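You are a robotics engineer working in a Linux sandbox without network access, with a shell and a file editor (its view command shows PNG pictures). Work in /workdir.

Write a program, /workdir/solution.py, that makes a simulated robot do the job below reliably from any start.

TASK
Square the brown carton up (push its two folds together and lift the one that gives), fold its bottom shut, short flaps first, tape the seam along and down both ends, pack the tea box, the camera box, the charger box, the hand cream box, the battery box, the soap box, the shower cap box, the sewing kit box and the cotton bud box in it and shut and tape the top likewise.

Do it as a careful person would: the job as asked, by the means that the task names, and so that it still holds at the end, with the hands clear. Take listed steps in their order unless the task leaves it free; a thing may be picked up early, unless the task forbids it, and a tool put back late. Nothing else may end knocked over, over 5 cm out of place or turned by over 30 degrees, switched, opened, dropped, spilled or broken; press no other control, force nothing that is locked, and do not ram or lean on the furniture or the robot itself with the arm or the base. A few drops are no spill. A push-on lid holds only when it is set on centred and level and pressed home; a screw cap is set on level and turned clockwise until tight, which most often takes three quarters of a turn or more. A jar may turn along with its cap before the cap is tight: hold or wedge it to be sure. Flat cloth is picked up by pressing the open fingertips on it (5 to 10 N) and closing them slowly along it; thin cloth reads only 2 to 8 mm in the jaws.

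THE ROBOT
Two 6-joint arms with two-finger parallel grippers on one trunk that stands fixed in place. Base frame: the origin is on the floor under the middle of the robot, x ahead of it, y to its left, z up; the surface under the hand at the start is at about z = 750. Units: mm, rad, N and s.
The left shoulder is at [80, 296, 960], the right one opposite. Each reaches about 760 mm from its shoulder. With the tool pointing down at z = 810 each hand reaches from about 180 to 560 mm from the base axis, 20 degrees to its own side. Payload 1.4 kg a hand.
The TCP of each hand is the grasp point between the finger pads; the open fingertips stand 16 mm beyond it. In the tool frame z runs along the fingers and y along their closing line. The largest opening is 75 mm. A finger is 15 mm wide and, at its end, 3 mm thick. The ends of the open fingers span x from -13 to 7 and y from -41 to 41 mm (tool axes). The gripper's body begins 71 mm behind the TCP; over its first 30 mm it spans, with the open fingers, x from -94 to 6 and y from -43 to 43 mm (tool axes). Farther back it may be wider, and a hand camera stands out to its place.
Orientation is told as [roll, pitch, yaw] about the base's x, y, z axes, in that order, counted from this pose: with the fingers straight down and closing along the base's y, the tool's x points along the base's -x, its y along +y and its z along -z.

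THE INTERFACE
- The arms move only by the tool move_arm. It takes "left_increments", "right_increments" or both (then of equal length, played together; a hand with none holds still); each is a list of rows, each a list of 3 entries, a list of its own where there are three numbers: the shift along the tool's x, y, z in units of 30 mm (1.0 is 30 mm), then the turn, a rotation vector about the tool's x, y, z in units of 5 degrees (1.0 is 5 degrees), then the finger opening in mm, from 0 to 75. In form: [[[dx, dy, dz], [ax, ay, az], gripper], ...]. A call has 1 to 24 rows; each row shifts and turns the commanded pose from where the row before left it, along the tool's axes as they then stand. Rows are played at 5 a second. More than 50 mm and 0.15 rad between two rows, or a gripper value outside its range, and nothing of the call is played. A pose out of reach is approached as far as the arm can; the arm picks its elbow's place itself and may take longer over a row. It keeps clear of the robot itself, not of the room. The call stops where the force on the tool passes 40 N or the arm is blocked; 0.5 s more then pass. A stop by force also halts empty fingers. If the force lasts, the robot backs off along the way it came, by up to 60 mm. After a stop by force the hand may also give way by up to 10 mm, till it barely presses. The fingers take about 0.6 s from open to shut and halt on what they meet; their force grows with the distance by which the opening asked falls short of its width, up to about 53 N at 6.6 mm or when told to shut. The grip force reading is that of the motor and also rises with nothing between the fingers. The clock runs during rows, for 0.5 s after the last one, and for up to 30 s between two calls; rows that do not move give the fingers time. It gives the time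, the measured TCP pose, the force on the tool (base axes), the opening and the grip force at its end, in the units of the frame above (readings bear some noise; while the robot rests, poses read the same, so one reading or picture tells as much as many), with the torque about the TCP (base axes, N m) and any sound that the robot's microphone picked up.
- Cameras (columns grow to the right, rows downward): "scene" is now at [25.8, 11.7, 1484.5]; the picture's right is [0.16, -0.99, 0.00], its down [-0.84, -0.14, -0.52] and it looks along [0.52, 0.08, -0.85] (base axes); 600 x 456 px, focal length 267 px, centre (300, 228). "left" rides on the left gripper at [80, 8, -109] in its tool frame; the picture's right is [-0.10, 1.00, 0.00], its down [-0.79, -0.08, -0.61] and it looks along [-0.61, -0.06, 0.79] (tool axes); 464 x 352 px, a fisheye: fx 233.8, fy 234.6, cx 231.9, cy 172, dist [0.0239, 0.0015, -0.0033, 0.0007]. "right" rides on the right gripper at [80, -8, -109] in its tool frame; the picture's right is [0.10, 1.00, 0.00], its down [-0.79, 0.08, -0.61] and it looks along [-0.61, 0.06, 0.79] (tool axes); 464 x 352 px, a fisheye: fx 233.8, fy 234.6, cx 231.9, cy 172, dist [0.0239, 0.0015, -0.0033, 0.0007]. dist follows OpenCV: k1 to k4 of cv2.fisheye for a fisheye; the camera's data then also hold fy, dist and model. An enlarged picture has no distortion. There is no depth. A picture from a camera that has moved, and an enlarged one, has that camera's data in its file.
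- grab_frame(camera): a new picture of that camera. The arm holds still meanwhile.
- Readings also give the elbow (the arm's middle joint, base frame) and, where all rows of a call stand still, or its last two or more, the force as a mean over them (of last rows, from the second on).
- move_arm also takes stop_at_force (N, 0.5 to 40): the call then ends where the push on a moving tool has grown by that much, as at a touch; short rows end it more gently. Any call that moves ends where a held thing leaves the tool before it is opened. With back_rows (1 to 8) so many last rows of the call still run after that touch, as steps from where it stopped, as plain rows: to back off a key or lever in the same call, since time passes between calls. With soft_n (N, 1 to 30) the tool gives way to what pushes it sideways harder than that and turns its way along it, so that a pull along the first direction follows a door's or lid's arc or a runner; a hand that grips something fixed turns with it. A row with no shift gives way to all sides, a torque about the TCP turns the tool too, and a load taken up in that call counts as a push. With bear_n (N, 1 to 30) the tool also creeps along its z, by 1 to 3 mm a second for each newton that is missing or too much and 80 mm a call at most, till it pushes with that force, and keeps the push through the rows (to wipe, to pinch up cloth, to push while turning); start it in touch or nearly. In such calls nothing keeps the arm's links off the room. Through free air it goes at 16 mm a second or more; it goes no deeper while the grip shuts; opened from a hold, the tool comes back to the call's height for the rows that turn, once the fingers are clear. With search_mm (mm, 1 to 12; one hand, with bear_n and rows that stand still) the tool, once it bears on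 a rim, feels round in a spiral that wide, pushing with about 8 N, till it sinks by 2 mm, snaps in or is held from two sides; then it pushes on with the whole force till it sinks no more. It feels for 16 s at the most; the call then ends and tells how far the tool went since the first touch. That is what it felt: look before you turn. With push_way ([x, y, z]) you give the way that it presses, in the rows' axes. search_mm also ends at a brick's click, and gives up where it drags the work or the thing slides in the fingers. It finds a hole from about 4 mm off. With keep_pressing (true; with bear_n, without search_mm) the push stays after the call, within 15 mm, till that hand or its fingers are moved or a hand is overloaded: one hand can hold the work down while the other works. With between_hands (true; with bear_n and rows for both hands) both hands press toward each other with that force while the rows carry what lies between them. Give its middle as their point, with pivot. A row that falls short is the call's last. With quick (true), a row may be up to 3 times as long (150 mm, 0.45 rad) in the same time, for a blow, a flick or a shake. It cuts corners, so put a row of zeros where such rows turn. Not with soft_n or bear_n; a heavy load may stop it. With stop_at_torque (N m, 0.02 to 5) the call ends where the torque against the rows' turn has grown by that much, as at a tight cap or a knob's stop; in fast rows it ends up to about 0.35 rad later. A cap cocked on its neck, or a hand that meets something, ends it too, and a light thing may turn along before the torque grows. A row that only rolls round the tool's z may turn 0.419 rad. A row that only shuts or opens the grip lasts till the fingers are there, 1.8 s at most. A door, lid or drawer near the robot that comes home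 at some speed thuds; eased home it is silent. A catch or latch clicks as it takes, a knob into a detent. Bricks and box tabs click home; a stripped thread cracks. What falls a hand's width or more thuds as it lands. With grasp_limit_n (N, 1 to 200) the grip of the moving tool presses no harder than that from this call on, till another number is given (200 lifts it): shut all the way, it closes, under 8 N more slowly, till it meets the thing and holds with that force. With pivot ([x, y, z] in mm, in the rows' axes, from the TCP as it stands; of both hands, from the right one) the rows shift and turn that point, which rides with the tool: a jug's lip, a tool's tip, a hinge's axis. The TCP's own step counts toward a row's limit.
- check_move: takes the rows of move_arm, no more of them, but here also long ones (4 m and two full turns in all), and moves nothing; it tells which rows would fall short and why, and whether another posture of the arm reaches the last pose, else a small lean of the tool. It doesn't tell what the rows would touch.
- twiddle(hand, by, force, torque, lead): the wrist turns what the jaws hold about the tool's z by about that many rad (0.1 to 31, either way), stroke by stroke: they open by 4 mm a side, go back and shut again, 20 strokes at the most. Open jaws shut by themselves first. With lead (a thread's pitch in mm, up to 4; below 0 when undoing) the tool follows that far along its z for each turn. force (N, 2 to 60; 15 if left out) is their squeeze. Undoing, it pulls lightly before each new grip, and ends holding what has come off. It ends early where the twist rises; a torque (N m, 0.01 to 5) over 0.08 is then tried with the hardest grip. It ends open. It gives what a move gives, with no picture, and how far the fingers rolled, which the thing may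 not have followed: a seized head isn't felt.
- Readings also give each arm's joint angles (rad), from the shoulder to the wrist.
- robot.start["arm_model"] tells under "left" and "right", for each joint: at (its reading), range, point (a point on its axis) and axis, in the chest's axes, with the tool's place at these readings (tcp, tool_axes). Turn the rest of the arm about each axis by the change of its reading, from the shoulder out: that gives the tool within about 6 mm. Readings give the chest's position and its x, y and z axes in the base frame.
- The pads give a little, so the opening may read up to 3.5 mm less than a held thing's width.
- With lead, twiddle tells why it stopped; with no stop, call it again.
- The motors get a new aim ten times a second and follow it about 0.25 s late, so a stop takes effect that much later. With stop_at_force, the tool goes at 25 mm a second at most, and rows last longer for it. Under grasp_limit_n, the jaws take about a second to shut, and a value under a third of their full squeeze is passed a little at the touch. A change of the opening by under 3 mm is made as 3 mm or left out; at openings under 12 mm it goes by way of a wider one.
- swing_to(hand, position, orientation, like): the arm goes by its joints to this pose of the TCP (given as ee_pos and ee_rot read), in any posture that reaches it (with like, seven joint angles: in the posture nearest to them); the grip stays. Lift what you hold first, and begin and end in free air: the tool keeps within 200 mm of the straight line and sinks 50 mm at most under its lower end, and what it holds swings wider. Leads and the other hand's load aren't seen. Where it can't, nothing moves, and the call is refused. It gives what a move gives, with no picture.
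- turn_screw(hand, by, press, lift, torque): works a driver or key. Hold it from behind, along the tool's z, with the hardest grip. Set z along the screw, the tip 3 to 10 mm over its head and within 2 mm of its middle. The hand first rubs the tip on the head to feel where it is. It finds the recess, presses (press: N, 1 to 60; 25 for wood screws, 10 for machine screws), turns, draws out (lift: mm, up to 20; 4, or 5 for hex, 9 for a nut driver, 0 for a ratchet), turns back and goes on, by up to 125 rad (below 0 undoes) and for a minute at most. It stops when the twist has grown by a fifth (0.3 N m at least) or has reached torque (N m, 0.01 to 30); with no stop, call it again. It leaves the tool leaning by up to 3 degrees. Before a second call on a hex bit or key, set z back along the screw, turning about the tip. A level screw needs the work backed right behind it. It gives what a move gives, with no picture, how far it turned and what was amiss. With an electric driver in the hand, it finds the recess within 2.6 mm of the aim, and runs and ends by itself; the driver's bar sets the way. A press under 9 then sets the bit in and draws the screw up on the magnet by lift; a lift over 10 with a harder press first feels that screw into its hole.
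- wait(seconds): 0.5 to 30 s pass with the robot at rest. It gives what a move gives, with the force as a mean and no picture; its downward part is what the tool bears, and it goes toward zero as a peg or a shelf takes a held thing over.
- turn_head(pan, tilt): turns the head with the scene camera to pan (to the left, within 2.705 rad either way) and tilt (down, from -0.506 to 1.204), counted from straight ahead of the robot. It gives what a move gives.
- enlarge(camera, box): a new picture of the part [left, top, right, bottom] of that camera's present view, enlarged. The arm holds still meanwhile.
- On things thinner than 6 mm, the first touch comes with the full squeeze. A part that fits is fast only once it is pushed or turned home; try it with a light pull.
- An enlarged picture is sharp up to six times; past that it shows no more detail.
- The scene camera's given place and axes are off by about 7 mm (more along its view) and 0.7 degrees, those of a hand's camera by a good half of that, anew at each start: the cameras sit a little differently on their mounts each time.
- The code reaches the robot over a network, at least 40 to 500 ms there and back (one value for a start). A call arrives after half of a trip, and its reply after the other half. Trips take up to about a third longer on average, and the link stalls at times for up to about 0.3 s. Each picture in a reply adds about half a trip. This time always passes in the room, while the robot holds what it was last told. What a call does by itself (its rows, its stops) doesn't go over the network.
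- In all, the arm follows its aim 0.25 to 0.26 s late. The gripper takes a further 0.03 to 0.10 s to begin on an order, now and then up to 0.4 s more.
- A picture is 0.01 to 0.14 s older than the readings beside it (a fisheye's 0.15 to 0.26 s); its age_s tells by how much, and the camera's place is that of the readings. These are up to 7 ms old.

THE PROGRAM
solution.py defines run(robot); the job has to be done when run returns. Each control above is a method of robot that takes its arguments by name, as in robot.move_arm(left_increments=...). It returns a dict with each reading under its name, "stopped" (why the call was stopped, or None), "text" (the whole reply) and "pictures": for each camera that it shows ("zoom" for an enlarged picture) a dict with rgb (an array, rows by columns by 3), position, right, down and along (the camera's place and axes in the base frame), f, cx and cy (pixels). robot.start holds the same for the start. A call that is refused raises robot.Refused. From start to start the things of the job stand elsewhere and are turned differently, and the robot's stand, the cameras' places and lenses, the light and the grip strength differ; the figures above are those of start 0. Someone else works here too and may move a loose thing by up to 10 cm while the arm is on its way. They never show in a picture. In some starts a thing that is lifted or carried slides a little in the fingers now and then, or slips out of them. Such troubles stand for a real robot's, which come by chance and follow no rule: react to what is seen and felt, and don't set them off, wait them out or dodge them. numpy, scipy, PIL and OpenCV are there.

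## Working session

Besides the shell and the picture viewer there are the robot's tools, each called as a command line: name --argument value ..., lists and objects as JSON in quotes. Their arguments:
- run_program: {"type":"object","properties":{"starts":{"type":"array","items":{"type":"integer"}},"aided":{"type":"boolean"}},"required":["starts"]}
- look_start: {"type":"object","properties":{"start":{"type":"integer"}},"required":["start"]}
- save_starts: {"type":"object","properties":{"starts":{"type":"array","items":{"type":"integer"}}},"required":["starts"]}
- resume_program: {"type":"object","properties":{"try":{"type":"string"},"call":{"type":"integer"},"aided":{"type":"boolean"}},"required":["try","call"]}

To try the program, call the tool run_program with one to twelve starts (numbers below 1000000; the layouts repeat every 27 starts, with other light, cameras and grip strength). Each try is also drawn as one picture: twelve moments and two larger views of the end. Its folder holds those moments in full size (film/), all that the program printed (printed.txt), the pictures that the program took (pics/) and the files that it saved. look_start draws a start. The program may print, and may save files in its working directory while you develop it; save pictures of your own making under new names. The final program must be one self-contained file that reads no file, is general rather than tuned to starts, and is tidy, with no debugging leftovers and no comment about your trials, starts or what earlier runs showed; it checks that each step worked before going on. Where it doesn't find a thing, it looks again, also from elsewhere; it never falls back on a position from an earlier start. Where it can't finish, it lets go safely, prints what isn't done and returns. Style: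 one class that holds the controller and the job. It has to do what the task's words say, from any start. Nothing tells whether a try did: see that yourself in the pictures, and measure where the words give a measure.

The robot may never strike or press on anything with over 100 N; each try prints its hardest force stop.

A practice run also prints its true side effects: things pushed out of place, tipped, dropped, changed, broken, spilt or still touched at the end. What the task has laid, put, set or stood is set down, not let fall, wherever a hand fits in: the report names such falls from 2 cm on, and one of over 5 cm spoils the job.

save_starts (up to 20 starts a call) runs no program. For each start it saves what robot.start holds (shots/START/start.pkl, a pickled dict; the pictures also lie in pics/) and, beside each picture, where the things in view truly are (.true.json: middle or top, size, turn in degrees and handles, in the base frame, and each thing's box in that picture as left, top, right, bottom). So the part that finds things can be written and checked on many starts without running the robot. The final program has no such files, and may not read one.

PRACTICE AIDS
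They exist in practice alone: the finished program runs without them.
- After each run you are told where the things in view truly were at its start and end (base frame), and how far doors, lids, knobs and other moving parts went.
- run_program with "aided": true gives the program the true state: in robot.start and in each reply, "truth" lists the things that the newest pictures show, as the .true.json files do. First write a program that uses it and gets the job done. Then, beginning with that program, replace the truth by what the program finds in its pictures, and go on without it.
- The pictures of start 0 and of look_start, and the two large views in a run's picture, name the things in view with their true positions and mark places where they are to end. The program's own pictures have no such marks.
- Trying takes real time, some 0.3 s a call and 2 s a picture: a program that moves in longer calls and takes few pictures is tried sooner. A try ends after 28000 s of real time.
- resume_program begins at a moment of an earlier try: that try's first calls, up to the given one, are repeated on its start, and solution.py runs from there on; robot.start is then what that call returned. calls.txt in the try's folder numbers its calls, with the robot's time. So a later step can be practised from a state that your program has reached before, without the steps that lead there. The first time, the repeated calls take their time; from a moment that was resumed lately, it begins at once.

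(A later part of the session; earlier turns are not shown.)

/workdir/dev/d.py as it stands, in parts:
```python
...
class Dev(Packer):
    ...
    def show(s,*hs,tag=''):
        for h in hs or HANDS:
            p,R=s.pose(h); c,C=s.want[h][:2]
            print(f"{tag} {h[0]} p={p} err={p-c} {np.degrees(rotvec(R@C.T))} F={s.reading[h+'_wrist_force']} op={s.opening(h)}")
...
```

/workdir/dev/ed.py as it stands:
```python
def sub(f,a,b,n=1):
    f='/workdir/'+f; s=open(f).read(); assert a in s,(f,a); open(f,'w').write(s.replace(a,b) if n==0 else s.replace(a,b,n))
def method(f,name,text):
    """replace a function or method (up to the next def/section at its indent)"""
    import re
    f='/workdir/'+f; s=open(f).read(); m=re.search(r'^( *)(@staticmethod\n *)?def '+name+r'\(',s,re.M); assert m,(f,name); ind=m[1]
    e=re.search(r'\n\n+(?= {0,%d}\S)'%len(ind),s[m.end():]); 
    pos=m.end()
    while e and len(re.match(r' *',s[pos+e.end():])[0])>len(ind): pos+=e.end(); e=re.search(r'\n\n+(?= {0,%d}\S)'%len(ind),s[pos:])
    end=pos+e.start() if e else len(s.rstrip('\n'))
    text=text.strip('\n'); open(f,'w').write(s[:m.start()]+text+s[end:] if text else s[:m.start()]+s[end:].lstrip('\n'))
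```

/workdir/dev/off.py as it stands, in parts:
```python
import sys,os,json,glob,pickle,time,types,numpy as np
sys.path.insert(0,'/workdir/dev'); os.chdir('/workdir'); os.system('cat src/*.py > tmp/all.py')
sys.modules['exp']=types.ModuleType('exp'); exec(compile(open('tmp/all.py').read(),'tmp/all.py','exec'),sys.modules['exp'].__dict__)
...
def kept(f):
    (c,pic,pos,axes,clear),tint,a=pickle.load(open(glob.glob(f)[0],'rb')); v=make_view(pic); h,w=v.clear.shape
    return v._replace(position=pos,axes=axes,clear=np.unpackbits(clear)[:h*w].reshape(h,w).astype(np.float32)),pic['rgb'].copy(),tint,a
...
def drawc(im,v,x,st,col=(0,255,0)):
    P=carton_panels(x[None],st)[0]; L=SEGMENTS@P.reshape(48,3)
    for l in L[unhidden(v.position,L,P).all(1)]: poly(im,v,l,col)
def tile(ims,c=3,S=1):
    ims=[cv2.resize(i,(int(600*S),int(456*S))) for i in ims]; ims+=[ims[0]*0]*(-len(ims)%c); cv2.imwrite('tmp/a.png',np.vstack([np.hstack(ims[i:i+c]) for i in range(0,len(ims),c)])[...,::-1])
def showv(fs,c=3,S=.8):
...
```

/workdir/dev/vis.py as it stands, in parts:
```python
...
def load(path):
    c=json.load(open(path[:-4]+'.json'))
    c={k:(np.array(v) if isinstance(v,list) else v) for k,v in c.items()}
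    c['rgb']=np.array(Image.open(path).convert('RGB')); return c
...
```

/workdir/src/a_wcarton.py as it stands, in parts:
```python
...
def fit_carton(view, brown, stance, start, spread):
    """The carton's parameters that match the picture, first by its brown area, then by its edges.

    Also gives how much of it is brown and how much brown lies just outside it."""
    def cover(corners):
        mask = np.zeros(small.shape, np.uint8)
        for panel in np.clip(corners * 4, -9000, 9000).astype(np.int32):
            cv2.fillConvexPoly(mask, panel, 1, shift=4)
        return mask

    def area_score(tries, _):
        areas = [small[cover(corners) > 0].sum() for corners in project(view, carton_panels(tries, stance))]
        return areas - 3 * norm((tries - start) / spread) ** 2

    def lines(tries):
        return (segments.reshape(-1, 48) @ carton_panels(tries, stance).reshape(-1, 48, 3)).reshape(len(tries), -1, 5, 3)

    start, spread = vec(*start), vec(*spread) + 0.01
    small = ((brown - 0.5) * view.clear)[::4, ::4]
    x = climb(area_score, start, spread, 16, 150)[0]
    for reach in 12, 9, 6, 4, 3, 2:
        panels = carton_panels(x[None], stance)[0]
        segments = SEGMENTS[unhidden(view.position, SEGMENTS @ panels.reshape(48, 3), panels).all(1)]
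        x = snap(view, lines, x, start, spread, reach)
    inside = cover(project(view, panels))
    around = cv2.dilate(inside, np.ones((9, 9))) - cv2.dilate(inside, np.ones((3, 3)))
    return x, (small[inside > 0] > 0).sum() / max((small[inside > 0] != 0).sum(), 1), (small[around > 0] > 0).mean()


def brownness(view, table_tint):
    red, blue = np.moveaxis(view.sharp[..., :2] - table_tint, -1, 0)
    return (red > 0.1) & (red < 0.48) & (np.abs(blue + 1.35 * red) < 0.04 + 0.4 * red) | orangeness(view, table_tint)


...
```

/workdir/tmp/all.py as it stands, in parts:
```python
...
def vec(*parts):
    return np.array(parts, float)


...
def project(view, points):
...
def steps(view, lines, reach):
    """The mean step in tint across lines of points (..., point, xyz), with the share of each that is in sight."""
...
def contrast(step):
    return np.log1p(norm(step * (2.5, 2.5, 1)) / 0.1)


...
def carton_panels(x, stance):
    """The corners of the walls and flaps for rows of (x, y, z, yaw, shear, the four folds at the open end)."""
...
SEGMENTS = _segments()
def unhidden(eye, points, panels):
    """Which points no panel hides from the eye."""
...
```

```bash
cd /workdir && cat runs/112_start1/log.txt | cut -c1-420; cat > tmp/q.py <<'E'
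import sys; sys.path.insert(0,'/workdir/dev')
from off import *
D=pickle.load(open('runs/112_start1/D.pkl','rb'))
bad=np.array(['body' in d[2] for d in D]); P=np.array([d[0] for d in D]); R=np.array([d[1] for d in D])
cam=P+R@vec(88,0,-118); w=P+R@vec(-44,0,-166)
im=np.full((700,1200,3),255,np.uint8)
for c,ww,p,b in zip(cam,w,P,bad):
    col=(0,0,255) if b else (0,160,0)
    cv2.circle(im,(int((c[0]-80)*2),int((930-c[2])*3)),3,col,-1); cv2.circle(im,(int(600+(c[0]-80)*2),int(700-c[1])),3,col,-1)
for x in range(100,360,50): 
    for o in (0,600): cv2.line(im,(o+(x-80)*2,0),(o+(x-80)*2,700),(200,200,200)); cv2.putText(im,str(x),(o+(x-80)*2,15),0,.5,(0,0,0))
for z in range(760,920,40): cv2.putText(im,str(z),(0,(930-z)*3),0,.5,(0,0,0))
for y in range(100,700,100): cv2.putText(im,str(y),(600,700-y),0,.5,(0,0,0))
cv2.imwrite('tmp/a.png',im[::1,::1])
E
python3 tmp/q.py
```

```text
before l p=[ 310.7  337.4 1041.1] err=[ 0.5 -1.7 -0.1] [ 0.1 -0.2  0.2] F=[1.7, -1.6, 0.6] op=75.0
after l p=[ 310.3  339.8 1041.2] err=[ 0.1  0.7 -0. ] [ 0.2 -0.2  0.3] F=[2.5, -1.7, 1.5] op=75.0
0.7000000000000002
before r p=[ 310.5 -336.4 1040.3] err=[ 0.3  2.7 -1. ] [ 0.3 -0.1 -0. ] F=[2.0, -0.7, 1.6] op=75.0
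after r p=[ 310.5 -336.8 1040.3] err=[ 0.3  2.3 -1. ] [ 0.3 -0.1 -0.1] F=[2.1, -0.7, 2.1] op=75.0
0.7999999999999998
moved l p=[417.4 258.9 878.9] err=[-2.6 -1.1 -1.1] [ 0.1 -0.  -0.2] F=[-1.1, 1.5, 1.0] op=75.0
parked l p=[ 310.4  339.5 1042.7] err=[0.2 0.3 1.4] [-0.  -0.4  0.3] F=[-1.1, -0.7, -2.8] op=75.0
desync l p=[403.1 255.9 873.3] err=[-16.9  -4.1  -6.7] [ 1.8  0.5 -4.9] F=[1.7, -0.5, 2.9] op=75.0
resync l p=[416.2 258.7 873.9] err=[-3.8 -1.3 -6.1] [ 0.7  0.3 -0.5] F=[-4.0, -0.3, -1.6] op=75.0
parked l p=[ 311.3  338.8 1040.9] err=[ 1.1 -0.4 -0.4] [-0.1 -0.6 -0.2] F=[-3.1, -2.3, -4.2] op=75.0
Counter({'every row is in reach': 230, "left hand would fall short: row  (row : the arm would meet the robot's body; short by  mm and  rad; no clear p": 27, "left hand would fall short: row  (row : the arm would meet the robot's body; short by  mm and  rad; another po": 3})
```

View /workdir/tmp/a.png

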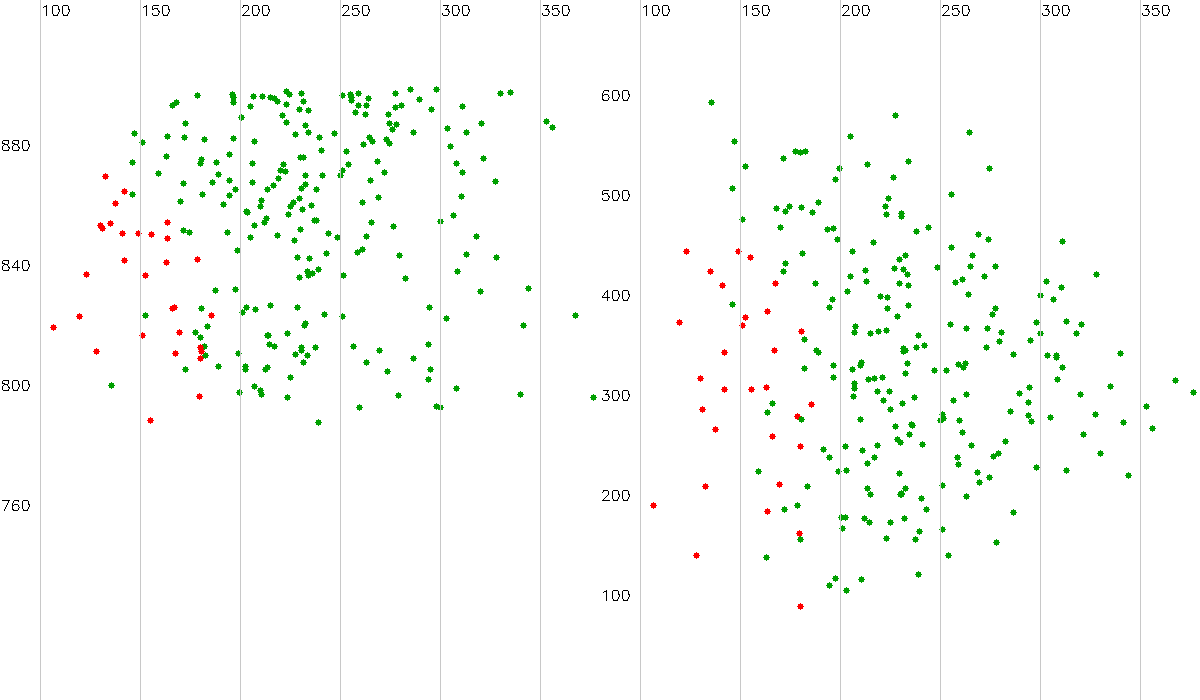

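```bash
cd /workdir
cat > tmp/e.py <<'E'
import sys; sys.path.insert(0,'/workdir/dev')
from ed import *
sub('src/a_wcarton.py','''    Also gives how much of it is brown and how much brown lies just outside it."""''','''    Also gives how well it matches: its brown share, less the brown around it, times the share of its edges that show."""''')
sub('src/a_wcarton.py','''    return x, (small[inside > 0] > 0).sum() / max((small[inside > 0] != 0).sum(), 1), (small[around > 0] > 0).mean()''',
'''    step, seen = steps(view, lines(x[None])[0], 1.5)
    edges = (np.clip(contrast(step) / 0.6, 0, 1) * seen).sum() / (seen.sum() + 1)
    return x, (small[inside > 0] > 0).sum() / max((small[inside > 0] != 0).sum(), 1), (small[around > 0] > 0).mean(), edges''')
E
python3 tmp/e.py; cat > tmp/q.py <<'E'
import sys; sys.path.insert(0,'/workdir/dev')
from off import *
for f in sorted(glob.glob('runs/111*/v_*carton.pkl')):
    v,im,tt,(st,x,fo,tr)=kept(f); br=brownness(v,tt)
    def fit(st,x,sp):
        r=fit_carton(v,br,st,x,sp); return '%s%s sh%d in%.2f ar%.2f e%.2f'%('SL'[st[0]],'os'[st[1]],r[0][4],*r[1:])
    o=[f[9:22],fit(st,fo,(5,5,0,2,3,3,3,3,3))]
    if abs(fo[5:]).max()<12:
        y=fo.copy(); y[4]=85; y[5:]=0; o.append(fit((not st[0],st[1]),y,(35,35,0,10,10*(not st[1]),3,3,3,3)))
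    print(*o,sep=' | ')
E
time python3 tmp/q.py
```

```text
start0/v_0007 | Lo sh-3 in0.97 ar0.05 e0.63 | So sh42 in0.93 ar0.28 e0.44
start0/v_0008 | Lo sh3 in0.97 ar0.04 e0.74 | So sh42 in0.94 ar0.29 e0.41
start0/v_0027 | Lo sh1 in0.97 ar0.03 e0.79 | So sh44 in0.94 ar0.31 e0.39
start0/v_0140 | Lo sh1 in0.97 ar0.00 e0.81 | So sh46 in0.84 ar0.24 e0.37
start0/v_0146 | Lo sh1 in0.96 ar0.00 e0.81 | So sh21 in0.83 ar0.18 e0.37
start0/v_0159 | Lo sh69 in0.97 ar0.11 e0.85 | So sh93 in0.92 ar0.20 e0.50
start0/v_0168 | So sh87 in0.96 ar0.00 e0.87 | Lo sh87 in0.95 ar0.16 e0.63
start0/v_0176 | So sh85 in0.96 ar0.05 e0.83
start0/v_0185 | So sh83 in0.96 ar0.05 e0.91
start0/v_0196 | So sh88 in0.97 ar0.05 e0.87
start0/v_0213 | So sh89 in0.96 ar0.03 e0.91
start0/v_0221 | So sh88 in0.96 ar0.00 e0.88
start0/v_0226 | So sh87 in0.96 ar0.00 e0.92
start0/v_0275 | So sh88 in0.96 ar0.00 e0.80
start0/v_0281 | So sh87 in0.98 ar0.00 e0.80
start0/v_0286 | So sh86 in0.98 ar0.00 e0.82
start0/v_0305 | Ls sh91 in0.94 ar0.06 e0.87 | Ss sh84 in0.94 ar0.07 e0.52
start0/v_0318 | Ss sh87 in0.97 ar0.00 e0.69 | Ls sh84 in0.97 ar0.00 e0.52
start0/v_0324 | Ss sh92 in0.97 ar0.00 e0.88
start0/v_0330 | Ss sh92 in0.97 ar0.00 e0.90
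start0/v_0340 | Ss sh92 in0.97 ar0.00 e0.89
start0/v_0373 | Ss sh92 in0.93 ar0.00 e0.90
start1/v_0007 | Lo sh3 in0.97 ar0.00 e0.78 | So sh25 in0.87 ar0.12 e0.45
start1/v_0026 | Lo sh2 in0.98 ar0.00 e0.76 | So sh23 in0.89 ar0.24 e0.40
start1/v_0070 | Lo sh1 in0.97 ar0.00 e0.77 | So sh24 in0.83 ar0.19 e0.33
start1/v_0098 | Lo sh2 in0.97 ar0.00 e0.76 | So sh24 in0.83 ar0.19 e0.34
start1/v_0166 | Lo sh2 in0.96 ar0.00 e0.76 | So sh25 in0.84 ar0.18 e0.33
start1/v_0171 | Lo sh2 in0.97 ar0.00 e0.75 | So sh19 in0.84 ar0.19 e0.39
start1/v_0183 | Lo sh70 in0.97 ar0.07 e0.84 | So sh95 in0.91 ar0.16 e0.53
start1/v_0192 | So sh88 in0.97 ar0.03 e0.80 | Lo sh85 in0.96 ar0.18 e0.66
start1/v_0194 | So sh88 in0.95 ar0.06 e0.79 | Lo sh87 in0.95 ar0.16 e0.62
start1/v_0202 | So sh86 in0.96 ar0.11 e0.83
start1/v_0210 | So sh83 in0.96 ar0.09 e0.86
start1/v_0222 | So sh87 in0.96 ar0.06 e0.82
start1/v_0242 | So sh91 in0.95 ar0.00 e0.91
start1/v_0250 | So sh89 in0.94 ar0.00 e0.88
start1/v_0255 | So sh88 in0.95 ar0.00 e0.91
start1/v_0306 | So sh89 in0.97 ar0.00 e0.81
start1/v_0311 | So sh88 in0.98 ar0.00 e0.84
start1/v_0330 | Ls sh90 in0.96 ar0.00 e0.82 | Ss sh85 in0.95 ar0.01 e0.79
start1/v_0331 | Ls sh90 in0.96 ar0.00 e0.88 | Ss sh85 in0.93 ar0.03 e0.78
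start7/v_0007 | Lo sh2 in0.96 ar0.01 e0.88 | So sh38 in0.89 ar0.26 e0.48
start7/v_0008 | Lo sh-2 in0.97 ar0.00 e0.76 | So sh43 in0.92 ar0.29 e0.46
start7/v_0027 | Lo sh0 in0.97 ar0.00 e0.84 | So sh41 in0.91 ar0.31 e0.41
start7/v_0148 | Lo sh0 in0.97 ar0.00 e0.90 | So sh35 in0.86 ar0.21 e0.34
start7/v_0154 | Lo sh2 in0.96 ar0.00 e0.72 | So sh112 in0.72 ar0.20 e0.42
start7/v_0168 | Lo sh70 in0.97 ar0.02 e0.83 | So sh90 in0.91 ar0.09 e0.55
start7/v_0177 | So sh97 in0.96 ar0.03 e0.62 | Lo sh70 in0.97 ar0.00 e0.86
start7/v_0179 | So sh92 in0.96 ar0.05 e0.59 | Lo sh70 in0.97 ar0.00 e0.84
start7/v_0181 | So sh89 in0.97 ar0.08 e0.58 | Lo sh70 in0.97 ar0.00 e0.85
start7/v_0190 | So sh94 in0.94 ar0.08 e0.54 | Lo sh70 in0.97 ar0.05 e0.81
start7/v_0199 | So sh94 in0.94 ar0.08 e0.58
real	0m10.432s
user	0m10.517s
sys	0m0.107s
```

```bash
cd /workdir && sed -n '/^--ck.* taped /,$p' runs/111_start1/log.txt | cut -c1-150 | head -24; cat > tmp/q.py <<'E'
import sys; sys.path.insert(0,'/workdir/dev')
from off import *
ims=[]
for f in ('runs/111_start1/v_0331*','runs/111_start0/v_0318*'):
    v,im,tt,(st,x,fo,tr)=kept(f); br=brownness(v,tt); ims.append(im.copy())
    for st in (True,True),(False,True):
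        y=fo.copy(); y[4]=90; y[5:]=0; r=fit_carton(v,br,st,y,(40,40,0,10,0,3,3,3,3)); print(r,tr); i=im.copy(); drawc(i,v,r[0],st); ims.append(i)
tile(ims,3,.75)
E
python3 tmp/q.py
```

```text
--ck 303 taped t 501.9
306 carton 433 -145 31 90 90 90 90 89 in=0.98 ar=0.00 err=[3. 2.] -0.2 sh1 Bb90 fb90 lb90 rb90 snap
311 carton 446 -75 -3 91 90 90 90 90 in=0.98 ar=0.00 err=[2. 5.] -0.6 sh2 Bb90 fb90 rb90
  313 near mid=448,-78,886 y-2 phi90 r0 sh89 lb90 rb90
  315 squeezed mid=452,-72,886 y-2 phi90 r0 sh89 fb90 lb90 rb90
  317 turning mid=449,-73,913 y-2 phi124 r1 sh89 lb90 rb90
  319 turning mid=420,-68,897 y-2 phi201 r0 sh89
  321 turning mid=405,-68,905 y-4 phi219 r2 sh89
  323 turning mid=435,-68,854 y-3 phi214 r1 sh89
  325 turning mid=433,-64,841 y-6 phi237 r-0 sh89
330 carton 420 -69 -1 90 -2 3 0 -9 in=0.96 ar=0.00 err=[50. -2.] -0.5 sh-1
331 carton 419 -69 -1 90 -2 3 1 -10 in=0.96 ar=0.00 err=[50. -2.] -0.3 sh-1
--ck 331 over t 542.2
TEXT 333 left hand out of reach, approached as far as the arm can: row 4 (row 4: the arm would meet the robot's body; short by 20.0 mm and 0.052 rad)
TEXT 334 left hand out of reach, approached as far as the arm can: row 1 (row 1: the arm would meet the robot's body; short by 41.0 mm and 0.122 rad)
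Traceback (most recent call last):
  File "solution.py", line 14, in run
    _G['run'](robot)
    ~~~~~~~~~^^^^^^^
  File "dev/e1.py", line 12, in run
  File "dev/d.py", line 155, in stages
  File "dev/e1.py", line 6, in upright
  File "tmp/all.py", line 1079, in stand_up
  File "dev/d.py", line 139, in move
(array([419.4, -68.8, 750. ,  -0.9,  90. ,  -1.6,   3.3,   0.9,  -9.7]), np.float64(0.9554831704668838), np.float64(0.001366120218579235), np.float64(0.8699443347093183)) (array([369.8, -67. , 802.4]), np.float64(-0.6295544791668988), np.float64(90.67442551421946))
(array([371.5, -64.6, 750. ,  -0.6,  90. ,  -0.7,   0.7,   1.9,  -0.4]), np.float64(0.9572403880704276), np.float64(0.001388888888888889), np.float64(0.9022059182556892)) (array([369.8, -67. , 802.4]), np.float64(-0.6295544791668988), np.float64(90.67442551421946))
(array([458.9, -25.2, 750. ,  -0.3,  90. ,   0. ,   0.2,  -4.1,  -8.7]), np.float64(0.97), np.float64(0.0), np.float64(0.47497626809436566)) (array([412.9, -21.5, 802.4]), np.float64(0.04129036617395343), np.float64(92.13355809444866))
(array([407.9, -24.4, 750. ,  -0.4,  90. ,   0. ,   0. ,   3.2,   0. ]), np.float64(0.9716566866267465), np.float64(0.0), np.float64(0.8130125634630784)) (array([412.9, -21.5, 802.4]), np.float64(0.04129036617395343), np.float64(92.13355809444866))
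```

View /workdir/tmp/a.png

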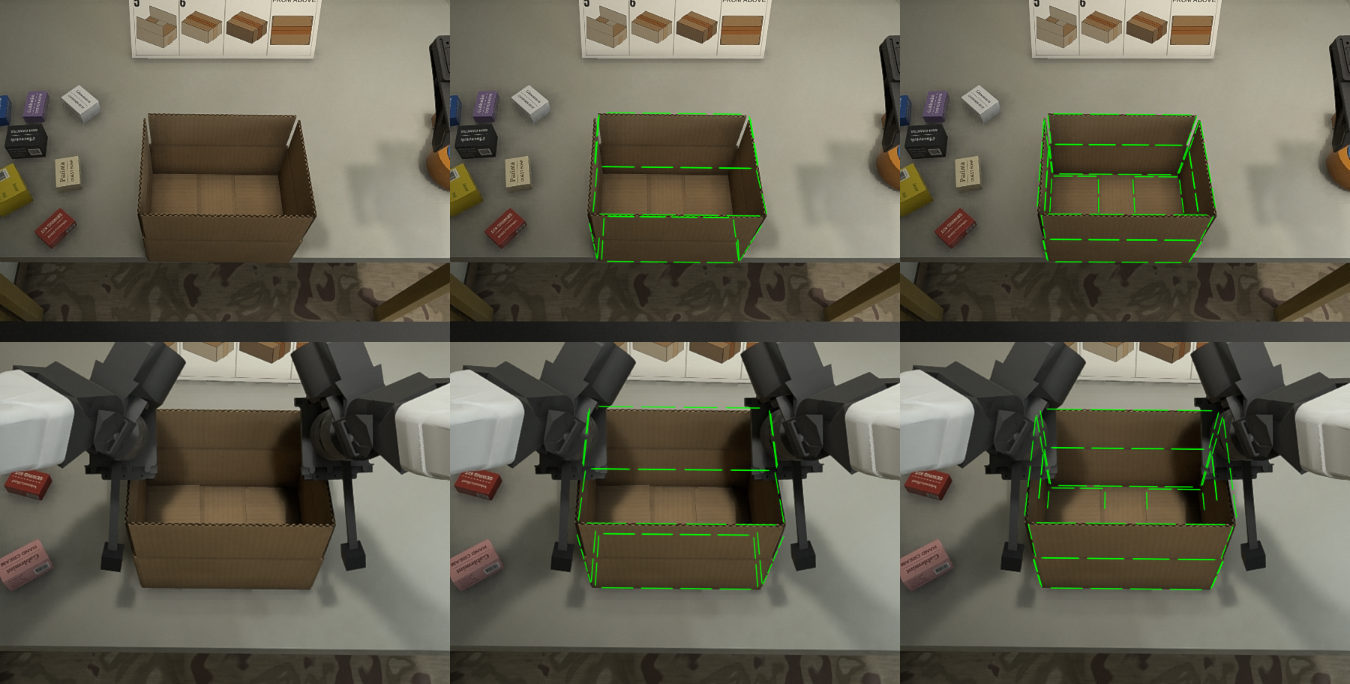

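```bash
cd /workdir && sed -n '/^--ck.* cleared /,$p' runs/111_start7/log.txt | cut -c1-150 | head -12; cat > tmp/q.py <<'E'
import sys; sys.path.insert(0,'/workdir/dev')
from off import *
def explained(view,brown,st,x):
    panels=carton_panels(x[None],st)[0]; L=SEGMENTS@panels.reshape(48,3); px=project(view,L[unhidden(view.position,L,panels).all(1)])
    edges=(cv2.Canny(np.uint8(np.clip(cv2.GaussianBlur(view.sharp[...,2],(0,0),1)*80-200,0,255)),10,22)>0)&(view.clear>0)&(cv2.dilate(cv2.erode(np.uint8(brown),np.ones((5,5))),np.ones((9,9)))>0)
    m=np.zeros(brown.shape,np.uint8); px=px[:,2:3]+1.25*(px[:,::4]-px[:,2:3]); cv2.polylines(m,px.astype(np.int32),False,1,6)
    return (edges&(m>0)).sum(),edges,m
ims=[]
for f in sorted(glob.glob('runs/111*/v_*carton.pkl')+glob.glob('runs/110*/v_*carton.pkl')):
    v,im,tt,(st,x,fo,tr)=kept(f); br=brownness(v,tt)
    if abs(fo[5:]).max()>12 or fo[4]<10: continue
    def fit(st,x,sp):
        rs=[fit_carton(v,br,st,x+np.r_[d,[0]*8],sp) for d in(-45,0,45)]; r=max(rs,key=lambda r:explained(v,br,st,r[0])[0]); return '%s%s sh%d in%.2f ar%.2f e%.2f n%d'%('SL'[st[0]],'os'[st[1]],r[0][4],*r[1:],explained(v,br,st,r[0])[0])
    y=fo.copy(); y[4]=90 if st[1] else 80; y[5:]=0
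    print(f[5:22],*[fit((l,st[1]),y,(25,25,0,10,10*(not st[1]),3,3,3,3)) for l in(st[0],not st[0])],sep=' | ')
    if st[1]: n,e,m=explained(v,br,st,fo); im[m>0]//=2; im[e]=255; ims.append(im)
tile(ims,2,.7)
E
time python3 tmp/q.py
```

```text
--ck 145 cleared t 226.6
148 carton 375 -71 -3 2 in=0.96 ar=0.00 err=[ 3. -2.] 0.5 sh1
154 carton 502 -162 -1 2 in=0.96 ar=0.00 err=[ 3. -3.] 0.3 sh1
168 carton 508 -122 -1 70 in=0.97 ar=0.03 err=[ 4. -2.] -0.4 sh-1
--ck 168 lying t 275.0
177 carton 448 -123 9 97 in=0.96 ar=0.03 err=[-49.  19.] -0.2 sh-12
179 carton 449 -124 9 92 in=0.96 ar=0.05 err=[-48.  17.] -0.2 sh-16
181 carton 450 -125 9 92 in=0.97 ar=0.07 err=[-48.  17.] -0.3 sh-17
--ck 182 stand t 306.2
190 carton 444 -125 6 94 8 8 0 -2 in=0.94 ar=0.08 err=[-54.  16.] -4.0 sh-15
199 carton 444 -125 6 94 25 9 0 -2 in=0.94 ar=0.08 err=[-53.  16.] -3.6 sh-15
--ck 199 creased t 340.2
110_start0/v_0211 | Lo sh68 in0.97 ar0.12 e0.82 n3473 | So sh97 in0.91 ar0.20 e0.50 n1291
110_start0/v_0220 | So sh87 in0.97 ar0.00 e0.79 n2588 | Lo sh87 in0.95 ar0.15 e0.61 n1054
110_start1/v_0210 | Lo sh70 in0.97 ar0.07 e0.84 n3488 | So sh88 in0.94 ar0.20 e0.54 n1533
110_start1/v_0219 | So sh88 in0.97 ar0.05 e0.79 n2037 | Lo sh84 in0.95 ar0.21 e0.52 n1315
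110_start1/v_0221 | So sh86 in0.94 ar0.07 e0.83 n2332 | Lo sh85 in0.94 ar0.21 e0.68 n1401
110_start7/v_0170 | Lo sh70 in0.97 ar0.03 e0.86 n3661 | So sh87 in0.94 ar0.14 e0.63 n1735
110_start7/v_0179 | So sh73 in0.96 ar0.08 e0.53 n1109 | Lo sh83 in0.96 ar0.12 e0.59 n1059
110_start7/v_0180 | So sh74 in0.96 ar0.06 e0.59 n955 | Lo sh82 in0.96 ar0.09 e0.64 n978
110_start7/v_0182 | So sh93 in0.93 ar0.01 e0.80 n2384 | Lo sh74 in0.88 ar0.09 e0.62 n1368
110_start7/v_0184 | So sh90 in0.93 ar0.00 e0.91 n3030 | Lo sh86 in0.94 ar0.18 e0.74 n1535
111_start0/v_0159 | Lo sh68 in0.97 ar0.12 e0.85 n3160 | So sh91 in0.92 ar0.24 e0.47 n1383
111_start0/v_0168 | So sh87 in0.97 ar0.00 e0.86 n2433 | Lo sh87 in0.95 ar0.16 e0.62 n1079
111_start0/v_0305 | Ls sh90 in0.94 ar0.06 e0.87 n2181 | Ss sh90 in0.94 ar0.06 e0.53 n1687
111_start0/v_0318 | Ss sh90 in0.97 ar0.00 e0.82 n1797 | Ls sh90 in0.97 ar0.00 e0.48 n898
111_start1/v_0183 | Lo sh70 in0.97 ar0.07 e0.83 n3399 | So sh94 in0.91 ar0.16 e0.52 n1222
111_start1/v_0192 | So sh88 in0.96 ar0.03 e0.80 n1995 | Lo sh85 in0.96 ar0.17 e0.62 n1215
111_start1/v_0194 | So sh86 in0.95 ar0.06 e0.79 n2291 | Lo sh86 in0.95 ar0.18 e0.69 n1419
111_start1/v_0330 | Ls sh90 in0.96 ar0.00 e0.81 n2069 | Ss sh90 in0.95 ar0.00 e0.89 n3661
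111_start1/v_0331 | Ls sh90 in0.96 ar0.00 e0.87 n1697 | Ss sh90 in0.96 ar0.00 e0.90 n2875
111_start7/v_0168 | Lo sh70 in0.97 ar0.02 e0.83 n3555 | So sh91 in0.93 ar0.13 e0.55 n1596
111_start7/v_0177 | So sh97 in0.96 ar0.04 e0.62 n1250 | Lo sh70 in0.97 ar0.00 e0.87 n1988
111_start7/v_0179 | So sh101 in0.96 ar0.04 e0.52 n1165 | Lo sh70 in0.97 ar0.00 e0.84 n2013
111_start7/v_0181 | So sh91 in0.97 ar0.07 e0.55 n1212 | Lo sh70 in0.97 ar0.00 e0.84 n2091
111_start7/v_0190 | So sh96 in0.93 ar0.07 e0.55 n1536 | Lo sh70 in0.97 ar0.05 e0.81 n3389
real	0m20.553s
user	0m20.544s
sys	0m0.227s
```

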